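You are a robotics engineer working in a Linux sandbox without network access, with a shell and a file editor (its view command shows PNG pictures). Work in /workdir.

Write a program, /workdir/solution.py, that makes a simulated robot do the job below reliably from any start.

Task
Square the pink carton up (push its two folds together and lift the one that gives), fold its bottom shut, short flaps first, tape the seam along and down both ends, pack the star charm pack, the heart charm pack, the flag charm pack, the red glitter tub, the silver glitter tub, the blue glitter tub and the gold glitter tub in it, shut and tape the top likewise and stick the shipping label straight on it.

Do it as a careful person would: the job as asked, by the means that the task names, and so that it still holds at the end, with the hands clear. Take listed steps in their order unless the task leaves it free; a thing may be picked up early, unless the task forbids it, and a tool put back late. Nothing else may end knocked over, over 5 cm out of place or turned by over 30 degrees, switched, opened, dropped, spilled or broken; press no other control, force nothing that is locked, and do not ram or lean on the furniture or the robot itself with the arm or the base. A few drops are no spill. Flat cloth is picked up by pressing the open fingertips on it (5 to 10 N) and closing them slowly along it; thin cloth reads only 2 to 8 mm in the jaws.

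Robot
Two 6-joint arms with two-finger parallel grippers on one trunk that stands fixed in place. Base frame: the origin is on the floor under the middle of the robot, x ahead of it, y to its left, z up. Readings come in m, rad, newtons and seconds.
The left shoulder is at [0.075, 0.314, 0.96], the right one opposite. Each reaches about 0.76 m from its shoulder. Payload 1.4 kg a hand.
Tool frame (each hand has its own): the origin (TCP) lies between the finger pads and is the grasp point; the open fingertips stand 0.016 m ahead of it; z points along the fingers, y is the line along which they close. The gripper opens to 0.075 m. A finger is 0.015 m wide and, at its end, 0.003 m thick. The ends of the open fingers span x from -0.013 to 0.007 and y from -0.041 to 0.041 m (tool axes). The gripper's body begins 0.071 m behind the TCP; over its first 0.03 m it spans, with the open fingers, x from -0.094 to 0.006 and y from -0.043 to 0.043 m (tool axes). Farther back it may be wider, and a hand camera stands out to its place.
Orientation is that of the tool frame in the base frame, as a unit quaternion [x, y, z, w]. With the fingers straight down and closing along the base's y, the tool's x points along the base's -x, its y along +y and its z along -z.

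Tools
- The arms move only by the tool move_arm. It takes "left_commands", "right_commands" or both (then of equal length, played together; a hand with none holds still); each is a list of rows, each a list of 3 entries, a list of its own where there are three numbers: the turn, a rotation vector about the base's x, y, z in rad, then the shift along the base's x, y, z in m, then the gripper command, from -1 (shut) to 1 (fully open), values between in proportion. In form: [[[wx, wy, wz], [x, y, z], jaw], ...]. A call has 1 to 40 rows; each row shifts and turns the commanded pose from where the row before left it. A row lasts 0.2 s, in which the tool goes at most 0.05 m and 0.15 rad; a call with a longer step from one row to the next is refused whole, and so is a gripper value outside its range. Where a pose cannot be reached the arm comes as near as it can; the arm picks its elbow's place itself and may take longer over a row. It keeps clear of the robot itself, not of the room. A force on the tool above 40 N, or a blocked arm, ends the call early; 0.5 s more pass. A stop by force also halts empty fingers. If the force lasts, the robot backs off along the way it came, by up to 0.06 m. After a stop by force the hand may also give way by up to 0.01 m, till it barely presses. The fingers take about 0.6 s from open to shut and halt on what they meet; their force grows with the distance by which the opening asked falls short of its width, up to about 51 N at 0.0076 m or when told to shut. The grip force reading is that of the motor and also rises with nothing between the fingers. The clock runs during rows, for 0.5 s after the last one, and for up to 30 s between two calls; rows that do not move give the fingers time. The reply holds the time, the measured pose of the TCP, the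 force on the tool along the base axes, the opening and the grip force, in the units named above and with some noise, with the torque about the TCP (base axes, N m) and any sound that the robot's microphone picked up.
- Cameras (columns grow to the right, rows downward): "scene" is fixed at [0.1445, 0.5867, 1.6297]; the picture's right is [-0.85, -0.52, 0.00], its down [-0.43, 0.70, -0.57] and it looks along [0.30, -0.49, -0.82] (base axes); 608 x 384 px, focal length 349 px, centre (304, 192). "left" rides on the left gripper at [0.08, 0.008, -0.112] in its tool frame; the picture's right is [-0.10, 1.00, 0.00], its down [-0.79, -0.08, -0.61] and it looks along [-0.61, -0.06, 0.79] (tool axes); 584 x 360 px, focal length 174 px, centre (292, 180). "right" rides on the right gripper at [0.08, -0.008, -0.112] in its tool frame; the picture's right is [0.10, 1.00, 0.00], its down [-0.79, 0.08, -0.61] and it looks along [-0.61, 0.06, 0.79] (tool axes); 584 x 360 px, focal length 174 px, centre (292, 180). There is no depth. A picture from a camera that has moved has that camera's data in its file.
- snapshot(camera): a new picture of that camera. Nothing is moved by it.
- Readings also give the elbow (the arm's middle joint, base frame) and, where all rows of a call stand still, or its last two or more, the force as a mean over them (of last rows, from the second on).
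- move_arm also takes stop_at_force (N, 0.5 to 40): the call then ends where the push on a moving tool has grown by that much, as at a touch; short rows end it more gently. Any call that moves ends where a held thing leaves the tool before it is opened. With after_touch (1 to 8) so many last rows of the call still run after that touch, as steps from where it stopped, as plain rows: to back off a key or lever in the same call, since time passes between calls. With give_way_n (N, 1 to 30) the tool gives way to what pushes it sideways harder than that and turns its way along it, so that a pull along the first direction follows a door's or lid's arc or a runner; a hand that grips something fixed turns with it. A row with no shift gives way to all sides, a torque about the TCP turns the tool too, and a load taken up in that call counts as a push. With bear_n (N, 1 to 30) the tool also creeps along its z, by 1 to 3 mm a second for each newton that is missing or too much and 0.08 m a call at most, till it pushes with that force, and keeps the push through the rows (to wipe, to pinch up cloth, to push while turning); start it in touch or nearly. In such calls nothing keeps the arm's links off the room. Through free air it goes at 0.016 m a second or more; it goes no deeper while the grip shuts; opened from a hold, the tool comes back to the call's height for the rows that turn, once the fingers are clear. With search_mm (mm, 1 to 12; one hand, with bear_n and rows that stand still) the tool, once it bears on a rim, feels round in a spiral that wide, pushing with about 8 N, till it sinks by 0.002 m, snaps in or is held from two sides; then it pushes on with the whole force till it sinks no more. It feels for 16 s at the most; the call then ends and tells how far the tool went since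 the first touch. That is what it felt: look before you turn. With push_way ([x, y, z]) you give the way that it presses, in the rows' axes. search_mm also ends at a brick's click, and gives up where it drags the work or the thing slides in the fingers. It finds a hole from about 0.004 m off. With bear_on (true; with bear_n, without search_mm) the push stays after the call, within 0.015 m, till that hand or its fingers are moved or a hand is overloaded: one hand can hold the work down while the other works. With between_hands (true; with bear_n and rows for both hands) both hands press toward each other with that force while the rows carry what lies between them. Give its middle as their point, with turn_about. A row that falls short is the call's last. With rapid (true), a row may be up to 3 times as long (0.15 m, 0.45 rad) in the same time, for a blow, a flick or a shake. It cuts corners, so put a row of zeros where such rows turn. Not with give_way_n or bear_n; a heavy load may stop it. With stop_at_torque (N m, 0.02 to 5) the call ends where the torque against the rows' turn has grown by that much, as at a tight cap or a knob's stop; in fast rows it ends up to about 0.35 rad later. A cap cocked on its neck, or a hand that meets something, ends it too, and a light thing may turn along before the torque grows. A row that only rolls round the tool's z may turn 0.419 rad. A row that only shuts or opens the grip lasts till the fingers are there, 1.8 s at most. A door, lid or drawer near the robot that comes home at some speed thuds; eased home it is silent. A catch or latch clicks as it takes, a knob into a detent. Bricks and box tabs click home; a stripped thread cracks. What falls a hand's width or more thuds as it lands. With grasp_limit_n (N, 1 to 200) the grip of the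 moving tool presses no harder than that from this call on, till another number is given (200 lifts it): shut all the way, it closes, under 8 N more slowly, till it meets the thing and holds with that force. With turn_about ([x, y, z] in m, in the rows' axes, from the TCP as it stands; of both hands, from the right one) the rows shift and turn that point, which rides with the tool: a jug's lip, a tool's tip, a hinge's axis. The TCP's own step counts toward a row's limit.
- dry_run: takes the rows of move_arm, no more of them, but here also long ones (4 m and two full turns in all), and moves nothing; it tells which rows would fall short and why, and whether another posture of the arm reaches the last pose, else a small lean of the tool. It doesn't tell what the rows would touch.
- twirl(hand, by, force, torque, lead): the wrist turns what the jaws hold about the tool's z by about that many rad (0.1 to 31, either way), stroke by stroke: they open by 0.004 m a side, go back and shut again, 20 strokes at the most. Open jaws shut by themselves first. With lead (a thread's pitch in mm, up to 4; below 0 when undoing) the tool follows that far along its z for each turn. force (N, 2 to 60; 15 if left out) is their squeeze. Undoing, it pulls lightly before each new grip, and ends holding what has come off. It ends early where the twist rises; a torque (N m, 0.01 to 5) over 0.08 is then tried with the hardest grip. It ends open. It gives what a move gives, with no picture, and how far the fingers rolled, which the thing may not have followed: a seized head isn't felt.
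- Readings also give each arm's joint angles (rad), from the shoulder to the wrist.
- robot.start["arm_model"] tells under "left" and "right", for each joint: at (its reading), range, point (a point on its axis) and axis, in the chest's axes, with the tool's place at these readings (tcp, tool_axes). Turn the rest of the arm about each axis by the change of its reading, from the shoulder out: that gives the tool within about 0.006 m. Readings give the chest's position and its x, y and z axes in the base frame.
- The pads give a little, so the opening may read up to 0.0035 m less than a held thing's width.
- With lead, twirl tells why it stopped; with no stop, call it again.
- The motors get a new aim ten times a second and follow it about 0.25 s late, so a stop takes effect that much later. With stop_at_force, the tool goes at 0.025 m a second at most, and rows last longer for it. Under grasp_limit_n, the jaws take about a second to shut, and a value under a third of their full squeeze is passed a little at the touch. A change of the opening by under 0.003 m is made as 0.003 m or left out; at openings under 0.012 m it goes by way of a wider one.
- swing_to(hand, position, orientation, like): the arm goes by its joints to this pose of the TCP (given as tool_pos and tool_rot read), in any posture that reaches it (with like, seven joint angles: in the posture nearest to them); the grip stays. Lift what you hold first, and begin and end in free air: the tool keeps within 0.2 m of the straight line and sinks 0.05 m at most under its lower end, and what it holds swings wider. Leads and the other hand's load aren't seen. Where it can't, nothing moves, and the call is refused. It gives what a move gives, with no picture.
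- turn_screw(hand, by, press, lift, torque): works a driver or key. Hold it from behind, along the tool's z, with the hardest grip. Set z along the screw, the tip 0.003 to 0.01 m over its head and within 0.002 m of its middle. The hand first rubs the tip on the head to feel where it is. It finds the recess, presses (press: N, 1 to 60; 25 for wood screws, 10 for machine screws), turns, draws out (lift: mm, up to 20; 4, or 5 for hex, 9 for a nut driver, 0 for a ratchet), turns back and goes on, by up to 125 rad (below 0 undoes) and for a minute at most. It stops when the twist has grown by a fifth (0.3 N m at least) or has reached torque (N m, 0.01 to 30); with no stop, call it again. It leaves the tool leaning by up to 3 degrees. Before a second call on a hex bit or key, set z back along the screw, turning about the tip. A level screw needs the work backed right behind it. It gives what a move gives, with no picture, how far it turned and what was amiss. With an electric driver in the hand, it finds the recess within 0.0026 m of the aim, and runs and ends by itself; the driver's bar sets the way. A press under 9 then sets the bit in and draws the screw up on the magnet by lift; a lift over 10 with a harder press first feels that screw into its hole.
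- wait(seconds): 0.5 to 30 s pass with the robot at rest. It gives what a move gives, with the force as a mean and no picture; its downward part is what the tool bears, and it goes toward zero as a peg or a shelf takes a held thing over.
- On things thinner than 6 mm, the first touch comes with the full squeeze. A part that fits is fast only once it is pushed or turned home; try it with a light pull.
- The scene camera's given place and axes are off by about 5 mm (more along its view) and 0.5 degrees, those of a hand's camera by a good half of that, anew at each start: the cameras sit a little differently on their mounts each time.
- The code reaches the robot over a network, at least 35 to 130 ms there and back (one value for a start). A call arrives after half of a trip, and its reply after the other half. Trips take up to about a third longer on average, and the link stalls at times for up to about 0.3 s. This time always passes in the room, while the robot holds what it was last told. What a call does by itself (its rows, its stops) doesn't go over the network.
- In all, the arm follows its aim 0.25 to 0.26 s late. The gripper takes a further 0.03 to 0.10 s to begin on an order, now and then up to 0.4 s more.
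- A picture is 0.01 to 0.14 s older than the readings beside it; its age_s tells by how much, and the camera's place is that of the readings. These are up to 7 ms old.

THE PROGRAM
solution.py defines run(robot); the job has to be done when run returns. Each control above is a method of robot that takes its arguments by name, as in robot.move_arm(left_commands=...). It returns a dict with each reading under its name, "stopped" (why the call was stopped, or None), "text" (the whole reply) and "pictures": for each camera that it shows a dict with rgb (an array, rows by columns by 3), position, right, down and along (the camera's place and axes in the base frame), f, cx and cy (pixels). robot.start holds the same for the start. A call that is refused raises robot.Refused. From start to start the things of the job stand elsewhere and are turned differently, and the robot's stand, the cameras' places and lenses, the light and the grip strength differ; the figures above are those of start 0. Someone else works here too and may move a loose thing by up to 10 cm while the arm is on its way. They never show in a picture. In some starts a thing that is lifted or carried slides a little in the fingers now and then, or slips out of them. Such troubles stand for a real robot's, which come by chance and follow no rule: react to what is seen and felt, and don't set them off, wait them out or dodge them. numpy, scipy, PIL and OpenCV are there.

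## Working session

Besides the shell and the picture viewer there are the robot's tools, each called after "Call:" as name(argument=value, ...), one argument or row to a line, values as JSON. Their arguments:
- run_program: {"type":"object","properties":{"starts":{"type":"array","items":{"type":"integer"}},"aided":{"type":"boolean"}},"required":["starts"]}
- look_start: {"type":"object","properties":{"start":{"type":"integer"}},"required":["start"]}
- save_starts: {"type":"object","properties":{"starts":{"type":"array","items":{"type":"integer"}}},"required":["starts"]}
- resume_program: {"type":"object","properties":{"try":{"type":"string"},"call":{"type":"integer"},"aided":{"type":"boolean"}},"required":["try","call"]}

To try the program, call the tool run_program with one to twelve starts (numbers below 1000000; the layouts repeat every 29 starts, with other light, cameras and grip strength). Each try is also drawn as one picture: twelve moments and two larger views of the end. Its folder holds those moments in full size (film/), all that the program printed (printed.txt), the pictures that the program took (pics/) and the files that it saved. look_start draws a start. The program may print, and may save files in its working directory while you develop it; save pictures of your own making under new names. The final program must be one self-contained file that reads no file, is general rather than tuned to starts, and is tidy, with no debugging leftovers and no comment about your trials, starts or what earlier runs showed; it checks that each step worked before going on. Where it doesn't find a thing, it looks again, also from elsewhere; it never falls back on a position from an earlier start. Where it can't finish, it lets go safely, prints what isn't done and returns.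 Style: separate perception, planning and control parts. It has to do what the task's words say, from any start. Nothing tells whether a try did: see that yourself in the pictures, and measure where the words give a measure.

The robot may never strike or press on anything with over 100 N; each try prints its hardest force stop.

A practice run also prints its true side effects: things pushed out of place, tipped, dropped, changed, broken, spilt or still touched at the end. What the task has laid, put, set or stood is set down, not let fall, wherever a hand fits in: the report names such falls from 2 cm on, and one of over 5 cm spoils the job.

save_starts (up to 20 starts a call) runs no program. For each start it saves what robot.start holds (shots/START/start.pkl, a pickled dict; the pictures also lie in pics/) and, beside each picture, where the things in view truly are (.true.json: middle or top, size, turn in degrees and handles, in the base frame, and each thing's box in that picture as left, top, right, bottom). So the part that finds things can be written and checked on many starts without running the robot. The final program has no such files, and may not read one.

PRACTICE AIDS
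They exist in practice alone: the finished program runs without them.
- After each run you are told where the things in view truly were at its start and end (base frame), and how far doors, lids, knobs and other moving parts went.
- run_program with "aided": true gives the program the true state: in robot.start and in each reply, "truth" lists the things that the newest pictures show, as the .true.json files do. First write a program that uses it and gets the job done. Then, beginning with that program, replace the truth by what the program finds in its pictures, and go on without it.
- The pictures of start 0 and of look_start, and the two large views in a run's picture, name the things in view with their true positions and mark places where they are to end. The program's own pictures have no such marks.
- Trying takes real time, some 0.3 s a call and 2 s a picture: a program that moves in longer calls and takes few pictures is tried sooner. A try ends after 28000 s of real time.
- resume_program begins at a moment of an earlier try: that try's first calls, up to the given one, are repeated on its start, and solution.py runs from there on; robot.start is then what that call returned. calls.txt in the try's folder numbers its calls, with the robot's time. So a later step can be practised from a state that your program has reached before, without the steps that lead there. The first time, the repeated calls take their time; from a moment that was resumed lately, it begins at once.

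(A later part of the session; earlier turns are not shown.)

```bash
cd /workdir; cat prog/c_sight.py prog/d_finders.py
```

```text
from b_things import *

# ---------------------------------------------------------------------------------------------------------------------
# Perception: pictures, and fitting the outlines of models to them
# ---------------------------------------------------------------------------------------------------------------------

BALL = np.array([unit(p) for p in itertools.product((-1, 0, 1), repeat=3) if any(p)])


def sample(image, pixels):
    flat = np.asarray(pixels, np.float32).reshape(-1, 2).clip(-1e4, 1e4)
    padded = np.resize(flat, (-(-len(flat) // 1024) * 1024, 2)).reshape(-1, 1024, 2)
    values = cv2.remap(image, padded[..., 0], padded[..., 1], cv2.INTER_LINEAR, borderMode=cv2.BORDER_REPLICATE)
    return values.reshape((-1,) + image.shape[2:])[:len(flat)].reshape(np.shape(pixels)[:-1] + image.shape[2:])


def balanced(rgb):
    """The picture with its colour cast taken out, judged by the grey table and walls."""
    few = rgb[::3, ::3].reshape(-1, 3)
    log = np.log(few + 4)
    red, blue = log[:, 0] - log[:, 1], log[:, 2] - log[:, 1]
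    grey = (few[:, 1] > 50) & (few.max(1) < 250) & (abs(red) < 0.13) & (abs(blue) < 0.2)
    cast = vec(np.median(red[grey]), 0, np.median(blue[grey])) if grey.sum() > 300 else np.zeros(3)
    return (rgb * np.exp(-cast)).astype(np.float32)


def grid(low, high, height, step):
    """Level points in rows along x and columns along y."""
    x, y = np.meshgrid(*(np.arange(a, b, step) for a, b in zip(low, high)), indexing="ij")
    return np.dstack([x, y, np.full_like(x, height)])


def camera_pose(picture):
    return frame(picture["position"], axes(picture["along"], x=picture["right"]))


class View:
    """A picture, the pose of the camera that took it, and which of its pixels the robot itself hides."""

    # Ranges of log(red / green) and log(blue / green), and a mix of the channels that steps across the colour's edge.
    COLOURS = {"pink": ((0.15, 0.85), (-0.06, 0.35), (1.0, -1.8, 0.8)),
               "orange": ((0.3, 1.5), (-4.0, -0.55), (0.7, 0.3, -1.0)),
               "blue": ((-4.0, -0.25), (0.3, 3.0), (-1.0, 0.0, 1.0))}

    def __init__(self, camera, picture):
        self.camera, self.given = camera, camera_pose(picture)
        self.pose = self.given
        self.rgb = cv2.GaussianBlur(balanced(np.asarray(picture["rgb"], np.float32)), (0, 0), 0.6)
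        self.f, self.centre = picture["f"], vec(picture["cx"] - 0.5, picture["cy"] - 0.5)
        self.clear = np.zeros(self.rgb.shape[:2], np.float32)
        self.clear[2:-2, 2:-2] = 1
        self.layers = {}

    def pixels(self, local):
        return local[..., :2] / np.maximum(local[..., 2:], 2e-3) * self.f + self.centre

    def project(self, points):
        return self.pixels(apply(inv(self.pose), points))

    def silhouette(self, parts):
        """The mask of convex parts, given in the camera's frame."""
        mask = np.zeros(self.rgb.shape[:2], np.uint8)
        for part in parts:
            if part[:, 2].max() > 0.01:
                hull = cv2.convexHull((self.pixels(part).clip(-2e4, 2e4) * 16).astype(np.int32))
                cv2.fillConvexPoly(mask, hull, 1, shift=4)
        return mask

    def hide(self, parts, T=np.eye(4), margin=6):
        mask = self.silhouette([apply(inv(self.pose) @ T, part) for part in parts])
        self.clear[cv2.dilate(mask, np.ones((2 * margin + 1,) * 2, np.uint8)) > 0] = 0

    def hide_balls(self, spheres):
        self.hide([ball[:3] + ball[3] * BALL for ball in spheres if apply(inv(self.pose), ball[:3])[2] > ball[3]], margin=1)

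    def above_row(self, row):
        """A copy in which all that lies above a row is in sight."""
        other = copy.copy(self)
        other.clear = np.zeros_like(self.clear)
        other.clear[2:row, 2:-2] = 1
        return other

    def lookup(self, points):
        """The colours at points of the room, and which of the points are in sight."""
        pixels = self.project(points)
        return sample(self.rgb, pixels), sample(self.clear, pixels) > 0.99

    def table_grey(self):
        rgb, seen = self.lookup(grid((0.3, -0.7), (0.75, 0.4), TABLE, 0.01))
        grey = seen & (rgb.min(2) > 0.85 * rgb.max(2)) & (rgb.min(2) > 60)
        return np.median(rgb[grey]) if grey.sum() > 20 else 160.0

    def layer(self, colour):
        """Where a colour is, and a measure of it that changes linearly across an edge."""
        if colour == "black":
            light = self.rgb.mean(2)
            return np.float32(light < 0.45 * np.percentile(light[::4, ::4], 80)), -light
        if colour == "lit pink":
            mask, amount = self.layer("pink")
            red = self.rgb[..., 0]
            return mask * (red > 0.78 * cv2.dilate(red * mask, np.ones((9, 9), np.uint8))), red + 0.5 * amount
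        if colour not in self.layers:
            (red_low, red_high), (blue_low, blue_high), mix = self.COLOURS[colour]
            log = np.log(self.rgb + 4)
            red, blue = log[..., 0] - log[..., 1], log[..., 2] - log[..., 1]
            mask = (red > red_low) & (red < red_high) & (blue > blue_low) & (blue < blue_high) & (self.rgb.max(2) > 28)
            self.layers[colour] = mask.astype(np.float32), self.rgb @ np.float32(mix)
        return self.layers[colour]


def ramp(value, low, high):
    return np.clip((value - low) / (high - low), 0, 1)


class Plan:
    """What several views show at one height, seen from straight above, and how much of each colour is where."""

    def __init__(self, views, low, high, height, step):
        self.points, self.step = grid(low, high, height, step), step
        total, weights = np.full(self.points.shape, 1e-6), np.full(self.points.shape[:2], 1e-6)
        for view in views:
            rgb, seen = view.lookup(self.points)
            ray = view.pose[:3, 3] - self.points
            weight = seen * (ray[..., 2].clip(0) / (ray * ray).sum(2)) ** 3
            total += rgb * (weight / view.table_grey())[..., None]
            weights += weight
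        self.seen, self.rgb = weights > 0.002, np.float32(total / weights[..., None])
        log = np.log(self.rgb + 0.03)
        red, blue, light = log[..., 0] - log[..., 1], log[..., 2] - log[..., 1], self.rgb.mean(2)
        around = cv2.medianBlur(np.uint8(100 * light.clip(0.75, 1.2)), 2 * round(0.05 / step) + 1) / 100
        light, tint = light / around, np.hypot(red, blue)
        slopes = [cv2.Sobel(cv2.GaussianBlur(np.log(self.rgb + 0.15), (0, 0), 0.001 / step), -1, *way) / (8 * step)
                  for way in ((1, 0), (0, 1))]
        self.layers = {
            "edge": ramp(np.linalg.norm(np.dstack(slopes), axis=2), 20, 120),
            "teal": ramp(red, -0.1, -0.3) * ramp(abs(blue), 0.35, 0.2) * ramp(light, 0.3, 0.5),
            "red": ramp(red, 0.25, 0.6) * ramp(abs(blue), 0.6, 0.35) * ramp(self.rgb[..., 0], 0.4, 0.6),
            "blue": ramp(blue, 0.1, 0.3) * ramp(red, -0.05, -0.2) * ramp(self.rgb[..., 2], 0.25, 0.4),
            "yellow": ramp(blue, -0.15, -0.45) * ramp(red, 0.4, 0.28) * ramp(light, 0.6, 0.85),
            "orange": ramp(blue, -0.3, -0.6) * ramp(red, 0.25, 0.4),
            "cream": ramp(blue, -0.03, -0.09) * ramp(tint, 0.45, 0.3) * ramp(light, 0.95, 1.15),
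            "white": ramp(tint, 0.3, 0.15) * ramp(light, 1.0, 1.25),
            "pale": ramp(light, 0.9, 1.2),
            "charcoal": ramp(light, 0.9, 0.6) * ramp(light, 0.1, 0.22) * ramp(red, 0.7, 0.4),
            "wood": ramp(red - blue, 0.25, 0.45) * ramp(blue, -0.1, -0.2),
            "table": ramp(tint, 0.22, 0.14) * ramp(red - blue, 0.09, 0.04) * ramp(light, 0.45, 0.6)}

    def layer(self, name):
        values = 1 - self.layers[name[4:]] if name.startswith("not ") else self.layers[name]
        return np.float32(values * self.seen)

    def match(self, zones, shape, yaws, taken=()):
        """The place and yaw at which rings of given colours fit best, and the score, from 0 to 1.

        A zone is (inner size, outer size, colour); shape(u, v) is the size of the ring that a point lies on.
        """
        span = np.arange(-round(0.065 / self.step), round(0.065 / self.step) + 1) * self.step
        x, y = np.meshgrid(span, span, indexing="ij")
        free = np.ones(self.seen.shape, bool)
        for place in taken:
            free &= np.linalg.norm(self.points[..., :2] - place, axis=2) > 0.033
        scores = []
        for yaw in yaws:
            size, score = shape(x * cos(yaw) + y * sin(yaw), y * cos(yaw) - x * sin(yaw)), free * 1.0
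            for inner, outer, colour in zones:
                ring = np.float32(ramp(size, inner - self.step / 2, inner + self.step / 2) *
                                  ramp(size, outer + self.step / 2, outer - self.step / 2))
                share = cv2.filter2D(self.layer(colour), -1, ring / ring.sum(), borderType=cv2.BORDER_CONSTANT)
                score = score * share.clip(0) ** (1 / len(zones))
            scores.append(score)
        k, row, column = np.unravel_index(np.argmax(scores), np.shape(scores))
        return self.points[row, column, :2], yaws[k], scores[k][row, column]


def outline(view, parts, spacing=6.0):
    """Points on the joint outline of convex parts in the camera's frame: the two corners that each lies between,
    its share of the way from the first to the second, and the outward normal in the picture."""
    corners = np.vstack(parts)
    pixels, ends, shares, normals, first = view.pixels(corners), [], [], [], 0
    for part in parts:
        if part[:, 2].min() > 0.01:
            hull = first + cv2.convexHull(np.float32(pixels[first:first + len(part)]), returnPoints=False).ravel()
            for a, b in zip(hull, np.roll(hull, -1)):
                along = pixels[b] - pixels[a]
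                length = np.hypot(*along)
                count = min(int(length / spacing + 0.6), 60)
                ends += [(a, b)] * count
                shares += [(k + 0.5) / count for k in range(count)]
                normals += [(along[1] / length, -along[0] / length)] * count if count else []
        first += len(part)
    if not ends:
        return np.zeros((0, 2), int), np.zeros((0, 1)), np.zeros((0, 2))
    ends, shares, normals = np.array(ends), np.array(shares)[:, None], np.array(normals)
    at, covered = view.pixels(between(corners, ends, shares)), view.silhouette(parts).astype(np.float32)
    keep = (sample(view.clear, at) > 0.99) & (sample(covered, at + 1.5 * normals) + sample(covered, at + 4 * normals) < 0.6)
    return ends[keep], shares[keep], normals[keep]


def between(corners, ends, shares):
    return corners[..., ends[:, 0], :] * (1 - shares) + corners[..., ends[:, 1], :] * shares


def find_edges(view, colour, pixels, normals, reach):
    """Offsets along the normals to where the colour ends, and which of them were found."""
    mask, amount = view.layer(colour)
    steps = np.arange(-reach - 3, reach + 3.01, 0.5)
    lines = pixels[:, None] + steps[None, :, None] * normals[:, None]
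    inside, level, clear = sample(mask, lines) > 0.5, sample(amount, lines), sample(view.clear, lines) > 0.99
    slope = level[:, 5:-7] - level[:, 7:-5]
    fits = inside[:, :-12] & inside[:, 3:-9] & ~inside[:, 12:] & clear[:, :-12] & clear[:, 12:] & (slope > 2.0)
    fits &= (slope >= level[:, 4:-8] - level[:, 6:-6]) & (slope >= level[:, 6:-6] - level[:, 8:-4])
    score = np.where(fits, np.sqrt(abs(slope)) * np.exp(-0.5 * (steps[6:-6] / (0.7 * reach)) ** 2), 0)
    best, rows = score.argmax(1), np.arange(len(pixels))
    before, at, after = (level[rows, best + 5 + k] - level[rows, best + 7 + k] for k in (-1, 0, 1))
    fine = 0.5 * (before - after) / np.minimum(before - 2 * at + after, -1e-6)
    return steps[6:-6][best] + 0.5 * np.clip(fine, -1, 1), score[rows, best] > 0


@dataclass
class Fit:
    values: np.ndarray
    covariance: np.ndarray
    agreement: float
    count: int


def fit_outline(model, start, covariance, views, reaches, wobble=(0.001, 0.002)):
    """Fits the values of a model to the outlines in several views, with a Gaussian prior.

    model(values) gives the convex parts by colour and the pose of each view's camera. Each camera may also be off by
    `wobble` (m, rad) on its own. `agreement` is the share of the visible outline that lies on an edge of its colour.
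    """
    prior = np.linalg.inv(covariance)
    own_prior = np.diag(np.repeat(wobble, 3) ** -2.0)
    values, own = np.array(start, float), np.zeros((len(views), 6))
    for reach in reaches:
        tried = [model(values + step) for step in np.vstack([np.zeros(len(values)), 1e-5 * np.eye(len(values))])]
        hessian, gradient, systems, seen, met = prior.copy(), prior @ (start - values), [], 0, 0
        stacked = {colour: np.array([np.vstack(parts[colour]) for parts, _ in tried]) for colour in tried[0][0]}
        for index, view in enumerate(views):
            cameras = np.array([poses[index] for _, poses in tried]) @ twist(own[index])
            rows, errors = [np.zeros((0, len(values) + 6))], [np.zeros(0)]
            for colour, parts in tried[0][0].items():
                ends, shares, normals = outline(view, [apply(inv(cameras[0]), part) for part in parts])
                if len(ends):
                    points = between((stacked[colour] - cameras[:, None, :3, 3]) @ cameras[:, :3, :3], ends, shares)
                    p = points[0]
                    offsets, found = find_edges(view, colour, view.pixels(p), normals, reach)
                    pull = np.column_stack([normals, -(normals * p[:, :2]).sum(1) / p[:, 2]]) * view.f / p[:, 2:]
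                    slopes = ((points[1:] - p) * pull).sum(2).T / 1e-5
                    rows.append(np.hstack([slopes, -pull, np.cross(pull, p)])[found])
                    errors.append(offsets[found])
                    seen, met = seen + len(ends), met + (found & (abs(offsets) < 1.6)).sum()
            J, error = np.vstack(rows), np.concatenate(errors)
            weight = 1 / (1 + (error / (0.3 * reach)) ** 2) / (0.6 + 0.15 * reach) ** 2
            H, g = J.T @ (J * weight[:, None]), J.T @ (weight * error)
            solved = np.linalg.solve(H[-6:, -6:] + own_prior, np.column_stack([H[-6:, :-6], g[-6:] - own_prior @ own[index]]))
            hessian += H[:-6, :-6] - H[:-6, -6:] @ solved[:, :-1]
            gradient += g[:-6] - H[:-6, -6:] @ solved[:, -1]
            systems.append(solved)
        step = np.linalg.solve(hessian, gradient)
        values = values + step
        own += np.array([solved[:, -1] - solved[:, :-1] @ step for solved in systems])
    return Fit(values, np.linalg.inv(hessian), met / max(seen, 1), int(met))
from c_sight import *
from scipy.linalg import block_diag

# ---------------------------------------------------------------------------------------------------------------------
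# Perception: calibrating the arms on the flat carton, and finding the things of the job
# ---------------------------------------------------------------------------------------------------------------------


def spread(*deviations):
    return np.diag(np.hstack(deviations) ** 2)


class Optics:
    """Knows where the cameras truly are, and turns pictures into views."""

    # The readings are close to the truth in the middle of the work space; most of their error is in the wrist.
    MIDDLE = vec(0.05, 0.62, 1.52, 0.98, 1.53, 0.2)
    OFFSETS, OFFSET_SPREAD = vec(0, 0.009, 0.006, 0, 0, 0), vec(0.01, 0.007, 0.009, 0.045, 0.03, 0.045)

    def __init__(self, pictures, tools):
        self.given = {hand: inv(tools[hand]) @ camera_pose(pictures[hand]) for hand in HANDS}
        self.biases = {hand: self.bias(hand, np.r_[self.OFFSETS, np.zeros(9)]) for hand in HANDS}
        self.scene = np.eye(4)

    def bias(self, hand, values):
        arm = ARMS[hand]
        error = arm.pose(self.MIDDLE + values[:6] + arm.sag(self.MIDDLE))[:3, 3] - arm.pose(self.MIDDLE)[:3, 3]
        return Bias(arm, self.given[hand] @ twist(values[9:]), values[:6], values[6:9] - error)

    def view(self, camera, picture, opening, arms):
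        """`arms` are spheres round those parts of the robot that may be in the way."""
        view = View(camera, picture)
        self.place(view)
        view.hide_balls(arms)
        if camera in HANDS:
            view.hide(hand_parts(opening), view.pose @ inv(self.biases[camera].mount))
        return view

    def place(self, view):
        if view.camera in HANDS:
            bias = self.biases[view.camera]
            view.pose = bias.true(view.given @ inv(self.given[view.camera])) @ bias.mount
        else:
            view.pose = view.given @ self.scene

    def fit_mount(self, hand, views):
        """The camera's place on the tool, from the outline of the open fingers."""
        bare = [view.above_row(205) for view in views if view.camera == hand]
        fingers = {"black": finger_parts(0.075)}
        return fit_outline(lambda x: (fingers, [self.given[hand] @ twist(x)] * len(bare)), np.zeros(6),
                           spread([0.003] * 3, [0.004] * 3), bare, (14, 7, 3, 2), (1e-5, 1e-5))

    def calibrate(self, views, carton):
        """Fits the errors of both arms and all cameras to many views of the flat carton."""
        start = [*carton.place, np.radians(carton.yaw), *np.zeros(6)]
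        priors = [spread(0.02, 0.02, 0.05, 0.005, 0.005, 0.008, [0.009] * 3)]
        for hand in HANDS:
            mount = self.fit_mount(hand, views)
            start += [*self.OFFSETS, 0, 0, 0, *mount.values]
            priors += [spread(self.OFFSET_SPREAD, [0.0025] * 3), mount.covariance + spread([0.001] * 3, [0.005] * 3)]
        joints = {}
        for view in views:
            if view.camera in HANDS:
                q = ARMS[view.camera].solve(view.given @ inv(self.given[view.camera]))[0]
                joints[view] = q + ARMS[view.camera].sag(q)

        def model(x):
            self.biases = {hand: self.bias(hand, values) for hand, values in zip(HANDS, x[9:].reshape(2, 15))}
            self.scene, poses = twist(x[3:9]), []
            for view in views:
                bias = self.biases.get(view.camera)
                poses.append(shifted(bias.arm.pose(joints[view] + bias.offsets), bias.shift) @ bias.mount if bias
                             else view.given @ self.scene)
            return {"lit pink": replace(carton, place=x[:2], yaw=np.degrees(x[2])).upper_face()}, poses

        fit = fit_outline(model, np.array(start), block_diag(*priors), views, (30, 30, 20, 12, 7, 4, 3, 3))
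        for view, pose in zip(views, model(fit.values)[1]):
            view.pose = pose
        return replace(carton, place=fit.values[:2], yaw=np.degrees(fit.values[2])), fit.agreement


def find_thing(views, kind, low, high, taken=(), base=TABLE):
    """The best match for a kind of thing within an area, and its score."""
    def yaws(first, last, step):
        return np.arange(first, last, step) if kind.symmetry else [0.0]

    height, margin = base + kind.height, kind.half + 0.015
    plan = Plan(views, np.subtract(low, margin), np.add(high, margin), height, 0.002)
    place, yaw, _ = plan.match(kind.zones, kind.shape, yaws(-kind.symmetry / 2, kind.symmetry / 2, 9), taken)
    plan = Plan(views, place - margin - 0.025, place + margin + 0.025, height, 0.001)
    place, yaw, score = plan.match(kind.zones, kind.shape, yaws(yaw - 9, yaw + 10, 1.5), taken)
    return Thing(kind, place, yaw), score


def search_carton(views, guess, span, turn):
    """The place and yaw, roughly, at which the carton's shape covers the most pink and the least else."""
    masks = []
    for view in views:
        pink = view.layer("pink")[0] * view.clear
        masks.append(cv2.resize(2 * pink - view.clear, None, fx=0.25, fy=0.25, interpolation=cv2.INTER_AREA) / (pink.sum() + 500))
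    best = -np.inf, guess
    for yaw in guess.yaw + np.arange(-turn, turn + 1, 7.5):
        corners = np.vstack(replace(guess, yaw=yaw).parts())
        for shift in grid((-span, -span), (span + 0.001, span + 0.001), 0.0, 0.02).reshape(-1, 3):
            score = 0
            for view, mask in zip(views, masks):
                hull = cv2.convexHull((view.project(corners + shift).clip(-2e4, 2e4) * 4).astype(np.int32))
                score += mask[cv2.fillConvexPoly(np.zeros(mask.shape, np.uint8), hull, 1, shift=4) > 0].sum()
            if score > best[0]:
                best = score, replace(guess, place=guess.place + shift[:2], yaw=yaw)
    return best[1]


def fit_carton(views, guess, lean=6.0, flaps=15.0):
    """The carton that fits the pink outline best; lean and flaps tell how far those may be from the guess."""
    def carton(x):
        return replace(guess, place=x[:2], yaw=np.degrees(x[2]), lean=np.degrees(x[3]), flaps=tuple(np.degrees(x[4:])))

    start = np.r_[guess.place, np.radians([guess.yaw, guess.lean, *guess.flaps])]
    prior = spread(0.02, 0.02, np.radians([8, lean, *np.broadcast_to(flaps, 4)]) + 1e-4)
    poses = [view.pose for view in views]
    fit = fit_outline(lambda x: ({"pink": carton(x).parts()}, poses), start, prior, views, (20, 14, 9, 6, 4, 3), (0.0015, 0.004))
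    return carton(fit.values), fit


def fit_gun(views, guess, held=False):
    """The gun's pose, from the outlines of its roll and handle; lying on the table it has but three freedoms."""
    prior = spread(0.008, 0.004, 0.008, 0.03, 0.12, 0.03) if held else spread(0.012, 0.012, 1e-4, 1e-4, 1e-4, 0.12)
    poses = [view.pose for view in views]
    fit = fit_outline(lambda x: (Gun.parts(guess @ twist(x)), poses), np.zeros(6), prior, views, (14, 9, 6, 4, 3))
    return guess @ twist(fit.values), fit


def find_gun(views, low, high):
    """The pose of the gun lying anywhere in an area, and the score of the match."""
    roll, score = find_thing(views, ROLL, low, high)
    plan = Plan(views, roll.place - 0.22, roll.place + 0.22, Gun.HEIGHT + 0.01, 0.003)
    handle = np.array([(x, Gun.HANDLE_Y, 0) for x in np.linspace(-0.14, -0.04, 12)])
    poses = [upright(roll.place, yaw, Gun.HEIGHT) @ frame(-Gun.HUB) for yaw in range(-180, 180, 2)]
    pixels = (np.array([apply(G, handle)[:, :2] for G in poses]) - plan.points[0, 0, :2]) / plan.step
    blue = sample(cv2.GaussianBlur(plan.layer("blue"), (0, 0), 2), pixels[..., ::-1]).mean(1)
    return fit_gun(views, poses[blue.argmax()])[0], min(score, 2 * blue.max())


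def survey_table(views, known):
    """The x of the table's front edge, and boxes round all that stands on it besides the known solids."""
    plan = Plan(views, (0.17, -0.95), (0.9, 0.6), TABLE, 0.004)
    wood = plan.layer("wood")[:, 70:-70].mean(1)
    front = plan.points[np.flatnonzero(wood[:80] > 0.5 * wood.max()).max(), 0, 0] + plan.step
    taken = (cv2.blur(plan.layer("not table"), (3, 3)) > 0.4) & (abs(plan.points[..., 0] - front - 0.225) < 0.205)
    for solid in known:
        taken &= solid.distance(plan.points) > 0.012 + 1.1 * (solid.corners()[:, 2].max() - TABLE)
    taken = cv2.morphologyEx(np.uint8(taken), cv2.MORPH_CLOSE, np.ones((3, 3)))
    count, labels = cv2.connectedComponents(cv2.morphologyEx(taken, cv2.MORPH_OPEN, np.ones((5, 5))))
    solids = []
    for blob in (plan.points[labels == label] for label in range(1, count)):
        low, size = blob.min(0), np.ptp(blob, axis=0)
        if size[1] > 0.3 and low[0] > front + 0.3:
            solids.append(Solid(frame(low, rot(Y, 18)), (0, 0, 0), (0.1, size[1], 0.31)))
        elif len(blob) > 80:
            solids.append(Solid(frame(low), (0, 0, 0), size + 0.09 * Z))
    return front, solids
```

```bash
cd /workdir; cat prog/e_routes.py prog/f_poses.py prog/g_rig.py solution.py; cat fake2.py pr.sh
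```

```text
from d_finders import *

# ---------------------------------------------------------------------------------------------------------------------
# Planning: ways through free air
# ---------------------------------------------------------------------------------------------------------------------

FURNITURE = [Solid(frame(), (0.1, -1.5, 0.0), (1.5, 1.5, TABLE)), Solid(frame(), (-0.5, -0.5, 0.0), (0.165, 0.5, 0.89))]
ROW_SHIFT, ROW_TURN = 0.041, 0.123


def clearance(own, solids, other=None):
    """The least room between spheres and the solids or another set of spheres."""
    least = min((solid.distance(own[:, :3]) - own[:, 3]).min() for solid in solids)
    if other is not None:
        apart = np.linalg.norm(own[:, None, :3] - other[:, :3], axis=2) - own[:, 3:] - other[:, 3]
        least = min(least, apart.min())
    return least


def route(hand, start, goal, solids, opening, load=(), other=None, margin=0.03):
    """Poses that lead from start to goal by the joints, with the arm raised as much as the obstacles ask for,
    and how much of the wanted room is missing on the way."""
    arm = ARMS[hand]
    a, b = arm.solve(start)[0], arm.solve(goal)[0]

    def free(q):
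        return clearance(balls(hand, q, opening, load), solids, other)

    s = np.linspace(0, 1, 33)
    first, last = min(margin, free(a) - 0.002), min(margin, free(b) - 0.002)
    wanted = np.minimum(np.interp(s, [0.05, 0.2], [first, margin]), np.interp(s, [0.8, 0.95], [margin, last]))
    missing, way = np.inf, None
    for rise, delay in [(0, 0)] + list(itertools.product((0.07, 0.14, 0.22, 0.32, 0.45, 0.6), (0, 0.2))):
        along = np.clip((s - delay) / (1 - 2 * delay), 0, 1)
        path = a + np.outer(along * along * (3 - 2 * along) if delay else along, b - a)
        path[:, 1] -= rise * np.sin(np.pi * s).clip(0) ** 0.7
        short = max(room - free(q) for room, q in zip(wanted, path))
        if short < missing - 0.002:
            missing, way = short, path
        if missing <= 0:
            break
    poses = [arm.pose(q) for q in way]
    length = np.cumsum([0] + [max(shift / ROW_SHIFT, turn / ROW_TURN) for shift, turn in map(gap, poses, poses[1:])])
    marks = np.linspace(0, length[-1], int(np.ceil(length[-1])) + 1)[1:-1]
    return [arm.pose(vec(*(np.interp(mark, length, joint) for joint in way.T))) for mark in marks] + [goal], missing


def eye(target, distance, R):
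    """The pose in which a hand's camera sees a point from a distance, clear of its own fingers."""
    return frame(np.asarray(target) - R @ (vec(0.08, 0, -0.112) + distance * vec(-sin(12), 0, cos(12))), R)
from e_routes import *
from f_poses import *
from scipy.spatial.transform import Rotation

# ---------------------------------------------------------------------------------------------------------------------
# Control: the two soft arms, moved by true poses and by the forces they are to exert
# ---------------------------------------------------------------------------------------------------------------------

NO_PUSH = np.zeros(3)
OPEN, SHUT = 1.0, -1.0


class Trouble(Exception):
    """A step did not work."""


def jaw_for(opening):
    return float(np.clip(opening / 0.0375 - 1, -1, 1))


class Hand:
    """What one hand is told to do: its true pose (aim), its jaw and its push; `sent` is the pose the robot holds."""

    def __init__(self, name, pose, opening):
        self.arm = ARMS[name]
        self.offset, self.trim = np.zeros(6), np.zeros(6)
        self.aim, self.sent, self.jaw, self.push = pose, pose, jaw_for(opening), NO_PUSH
        self.lapsed, self.adrift = None, True
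        self.carry()

    def carry(self, load=(), weight=0.0, balance=TIP, point=TIP):
        """Declares the spheres round a load, its weight, its centre of mass and the point that pushes."""
        self.load, self.weight, self.balance, self.point = load, weight, balance, point

    def command(self, T, push):
        """The pose to send so that the soft, offset joints come to T while bearing the load and the push."""
        change = self.trim - self.offset
        if self.weight or push.any():
            R = T[:3, :3]
            torque = np.cross(R @ self.point, push) + np.cross(R @ self.balance, self.weight * Z)
            wrench = np.r_[push + self.weight * Z, torque]
            change = change + self.arm.jacobian(self.arm.solve(T)[0]).T @ wrench / Arm.STIFFNESS
        return self.arm.displaced(T, change)

    def steps(self, rows):
        """The rows of move_arm that lead through the given absolute rows."""
        steps, self.lapsed = [], None
        for sent, self.jaw, self.aim, self.push in rows:
            distance, angle = gap(self.sent, sent)
            sent = blend(self.sent, sent, 1 / max(1, distance / 0.0499, angle / 0.1499))
            steps.append([rotvec(sent[:3, :3] @ self.sent[:3, :3].T).tolist(),
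                          (sent[:3, 3] - self.sent[:3, 3]).tolist(), float(self.jaw)])
            self.sent = sent
        return steps

    def states(self, legs):
        """The (pose, jaw, push) after each leg; a leg is a pose, a jaw value, a push or a tuple of these."""
        states = [(self.aim, self.jaw, self.push)]
        for leg in legs if isinstance(legs, list) else [legs]:
            parts = {np.ndim(part): part for part in (leg if isinstance(leg, tuple) else [leg])}
            pose, jaw, push = states[-1]
            states.append((parts.get(2, pose), parts.get(0, jaw), parts.get(1, NO_PUSH if 2 in parts else push)))
        return states


class Rig:
    """Moves the arms and takes pictures."""

    def __init__(self, robot):
        self.robot, self.now, self.heard = robot, robot.start, ""
        self.hands = {name: Hand(name, self.read_pose(name), self.opening(name)) for name in HANDS}

    def read_pose(self, name):
        return frame(self.now[name + "_tool_pos"], Rotation.from_quat(self.now[name + "_tool_rot"]).as_matrix())

    def pose(self, name):
        return ARMS[name].displaced(self.read_pose(name), self.hands[name].offset)

    def aim(self, name):
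        return self.hands[name].aim

    def lag(self, name):
        return self.pose(name)[:3, 3] - self.aim(name)[:3, 3]

    def opening(self, name):
        return self.now[name + "_width"]

    def spheres(self, name):
        return balls(name, ARMS[name].solve(self.aim(name))[0], self.opening(name), self.hands[name].load)

    def set_offset(self, name, offset):
        hand = self.hands[name]
        hand.aim, hand.offset = hand.arm.displaced(hand.aim, offset - hand.offset), offset

    def rows(self, plans, speed, turn):
        """Rows (sent pose, jaw, aim, push) for plans with equally many legs, which the hands run in step."""
        rows = {name: [] for name in plans}
        sent = {name: self.hands[name].sent for name in plans}
        for index in range(1, len(next(iter(plans.values())))):
            count, extra = 1, {}
            for name, states in plans.items():
                hand, (A, _, a), (B, _, b) = self.hands[name], states[index - 1], states[index]
                extra[name] = inv(hand.command(A, a)) @ sent[name]
                fine = [sent[name]] + [hand.command(blend(A, B, s), a + s * (b - a)) for s in (1 / 3, 2 / 3, 1)]
                distance, angle = 3 * np.max(list(map(gap, fine, fine[1:])), 0)
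                count = max(count, distance / 0.046, angle / 0.138, *(vec(*gap(A, B)) / vec(speed, turn) / 0.2))
            count = int(np.ceil(count - 1e-6))
            for name, states in plans.items():
                (A, _, a), (B, jaw, b) = states[index - 1], states[index]
                for s in np.arange(1, count + 1) / count:
                    T, push = blend(A, B, s), a + s * (b - a)
                    sent[name] = self.hands[name].command(T, push) @ blend(extra[name], np.eye(4), s)
                    rows[name].append((sent[name], jaw, T, push))
        return rows

    def move(self, legs, speed=0.23, turn=0.69, hold=0):
        """Runs the legs given for each hand, then `hold` rows at rest; raises Trouble if the robot ends them early."""
        plans = {name: self.hands[name].states(legs[name]) for name in legs}
        if len({len(states) for states in plans.values()}) == 1:
            rows = self.rows(plans, speed, turn)
        else:
            rows = {name: self.rows({name: states}, speed, turn)[name] for name, states in plans.items()}
        count = max(map(len, rows.values())) + hold
        self.play({name: own + own[-1:] * (count - len(own)) for name, own in rows.items()}, count)

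    def play(self, rows, count):
        first = 0
        while first < count:
            for name, hand in self.hands.items():
                if name not in rows and hand.lapsed is not None:
                    rows[name] = [hand.lapsed] * count
            commands = {name + "_commands": self.hands[name].steps(rows[name][first:first + 40]) for name in rows}
            self.now = self.robot.move_arm(**commands)
            self.heard += " " + str(self.now.get("heard", ""))
            why = self.now["stopped"] or next((key for key in self.now if "out of reach" in key), "")
            if not why:
                first += 40
                continue
            harmless = "left the tool" in why and not any(len(hand.load) for hand in self.hands.values())
            for name, hand in self.hands.items():
                if name not in rows:
                    hand.lapsed = (hand.sent, hand.jaw, hand.aim, hand.push)
                elif not harmless:
                    hand.aim, hand.push, hand.trim = self.pose(name), NO_PUSH, np.zeros(6)
                hand.sent, hand.adrift = self.read_pose(name), True
            if not harmless:
                raise Trouble("the arm was stopped: " + why)
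            row = re.search(r"row (\d+)", why)
            first = min(first + (int(row[1]) - 1 if row else 39), count - 1)

    def correct(self, *names, gain=0.8):
        """Leans the next commands against what the joints lag behind, up to a bounded effort."""
        for name in names:
            hand = self.hands[name]
            lag = hand.arm.solve(hand.aim)[0] - hand.arm.solve(self.pose(name))[0]
            hand.trim = np.clip(hand.trim + gain * lag, -Arm.EFFORT / Arm.STIFFNESS, Arm.EFFORT / Arm.STIFFNESS)

    def relax(self, *names):
        for name in names or HANDS:
            self.hands[name].trim = np.zeros(6)

    def track(self, legs, **pace):
        """Moves and then corrects the lag, so that a path of such moves is held under load."""
        self.move(legs, **pace)
        self.correct(*legs)

    def anchor(self, name):
        """In free air, makes the pose that the robot holds known again after a stop."""
        hand = self.hands[name]
        if hand.adrift:
            sent = hand.command(hand.aim, NO_PUSH)
            try:
                self.now = self.robot.swing_to(hand=name, position=sent[:3, 3].tolist(),
                                               orientation=Rotation.from_matrix(sent[:3, :3]).as_quat().tolist())
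            except self.robot.Refused:
                return
            hand.sent, hand.lapsed, hand.adrift = sent, None, bool(self.now["stopped"])

    def travel(self, goals, solids, jaw=None):
        """Takes one or both hands to poses in free air, round the solids and each other."""
        self.relax(*goals)
        legs = {}
        for name, goal in goals.items():
            hand, other = self.hands[name], OTHER[name]
            if hand.arm.solve(goal)[1] < 0:
                raise Trouble(f"the {name} hand can't reach where it has to go")
            opening = self.opening(name) if jaw is None else (jaw + 1) * 0.0375
            obstacle = self.spheres(other) if other not in goals else None
            legs[name], _ = route(name, hand.aim, goal, solids, opening, hand.load, obstacle)
            if jaw is not None:
                legs[name][0] = (legs[name][0], jaw)
        self.move(legs, hold=1)
        for name in goals:
            self.anchor(name)

    def snapshot(self, camera):
        return self.robot.snapshot(camera=camera)["pictures"][camera]
import sys,pickle; sys.path.insert(0,'/workdir/prog')
from g_rig import *
SURVEY={'left':[(0.72,-0.03,2.58,-0.67,1.26,-1.58),(0.38,-0.25,2.28,0.17,0.86,-0.66),(0.14,0.72,1.28,1.02,0.6,0.34),(1.02,0.94,1.03,0.26,1.57,1.59),(0.5,0.13,2.58,-0.6,1.26,1.69),(1.03,0.69,0.9,1.17,2.18,0.06),(1.14,1.27,0.67,0.06,2.15,-0.92)],
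'right':[(-0.32,0.02,2.58,-0.75,1.69,-1.56),(-0.66,0.07,2.07,0.48,1.0,-0.82),(-0.91,0.63,1.66,0.93,0.44,-0.46),(-0.12,0.66,1.41,1.22,1.03,0.39),(1.06,0.61,1.61,0.93,2.56,-0.74),(0.86,0.36,1.88,0.77,2.56,1.1),(0.6,0.0,2.57,-0.64,1.84,1.56)]}
PARK={h:frame((0.3,0.42*SIDE[h],0.98),pointing(0,20)) for h in HANDS}
def run(robot):
    r=Rig(robot); S=FURNITURE+[Solid(frame(),(0.2,-1,0),(1,1,0.83)),Solid(frame(),(0.6,-0.6,0),(1,0.1,1.05))]; data=[]
    def shot(c,tag):
        s=robot.snapshot(camera=c); data.append(dict(camera=c,tag=tag,picture=s['pictures'][c],truth=s.get('truth'),now={k:v for k,v in r.now.items() if k not in('pictures','truth','text')}))
    def go(g):
        try: r.travel(g,S,OPEN)
        except Trouble as e: print(e,[v for k,v in r.now.items() if 'reach' in k])
    go(PARK); shot('scene','park')
    for h in HANDS:
        shot(h,'park')
        for q in SURVEY[h]:
            go({h:ARMS[h].pose(vec(*q))}); shot(h,'calib')
        for T in ([eye((0.5,0.0,TABLE),0.34,pointing(-40,22)),eye((0.5,0.17,TABLE),0.34,pointing(-15,18))] if h=='left' else [eye((0.5,-0.55,TABLE),0.34,pointing(-25,22))]):
            go({h:T}); shot(h,'top')
        go({h:PARK[h]})
    pickle.dump(data,open('data.pkl','wb')); print(r.now['time'])
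"""kinematic dry run: python3 fake2.py START"""
import sys,os,pickle,importlib.util
sys.path.insert(0,'/workdir/prog')
from g_rig import *
class Fake:
    class Refused(Exception): pass
    def __init__(s,n):
        s.start=pickle.load(open(f'/workdir/shots/{n%29}/start.pkl','rb'))
        s.now={k:v for k,v in s.start.items() if k!='pictures'}
        s.T={h:frame(s.now[h+'_tool_pos'],Rotation.from_quat(s.now[h+'_tool_rot']).as_matrix()) for h in HANDS}
    def put(s,h):
        q,room=ARMS[h].solve(s.T[h])
        if room<0.03: print('UNREACHABLE',h,s.T[h][:3,3].round(3),q.round(2),round(room,2))
        s.now[h+'_tool_pos']=s.T[h][:3,3].tolist(); s.now[h+'_tool_rot']=Rotation.from_matrix(s.T[h][:3,:3]).as_quat().tolist()
        s.now[h+'_joint angles']=np.insert(q,2,0).tolist()
    def move_arm(s,**k):
        n=0
        for h in HANDS:
            rows=k.get(h+'_commands') or []; n=max(n,len(rows))
            for w,d,j in rows:
                assert np.linalg.norm(d)<=0.05 and np.linalg.norm(w)<=0.15,(w,d)
                s.T[h]=frame(s.T[h][:3,3]+d,matrix(w)@s.T[h][:3,:3]); s.now[h+'_width']=(j+1)*0.0375; s.put(h)
        s.now['time']+=0.2*n+0.6; s.now['stopped']=None
        return dict(s.now)
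    def swing_to(s,hand,position,orientation): s.T[hand]=frame(position,Rotation.from_quat(orientation).as_matrix()); s.put(hand); return dict(s.now)
    def wait(s,seconds): s.now['time']+=seconds; return dict(s.now)
    def snapshot(s,camera): return dict(pictures=s.start['pictures'])
if __name__=='__main__':
  for n in map(int,sys.argv[1:]):
    d=f'/tmp/fake/x_start{n}'; os.makedirs(d,exist_ok=True); os.chdir(d)
    sp=importlib.util.spec_from_file_location('sol','/workdir/solution.py'); m=importlib.util.module_from_spec(sp); sp.loader.exec_module(m)
    m.run(Fake(n))
#!/bin/bash
n=${1:-$(ls runs | tail -1 | cut -d_ -f1)}
for d in runs/${n}_*; do echo "## $d"; grep -v '^====' $d/printed.txt | cut -c1-${2:-220}; done
```

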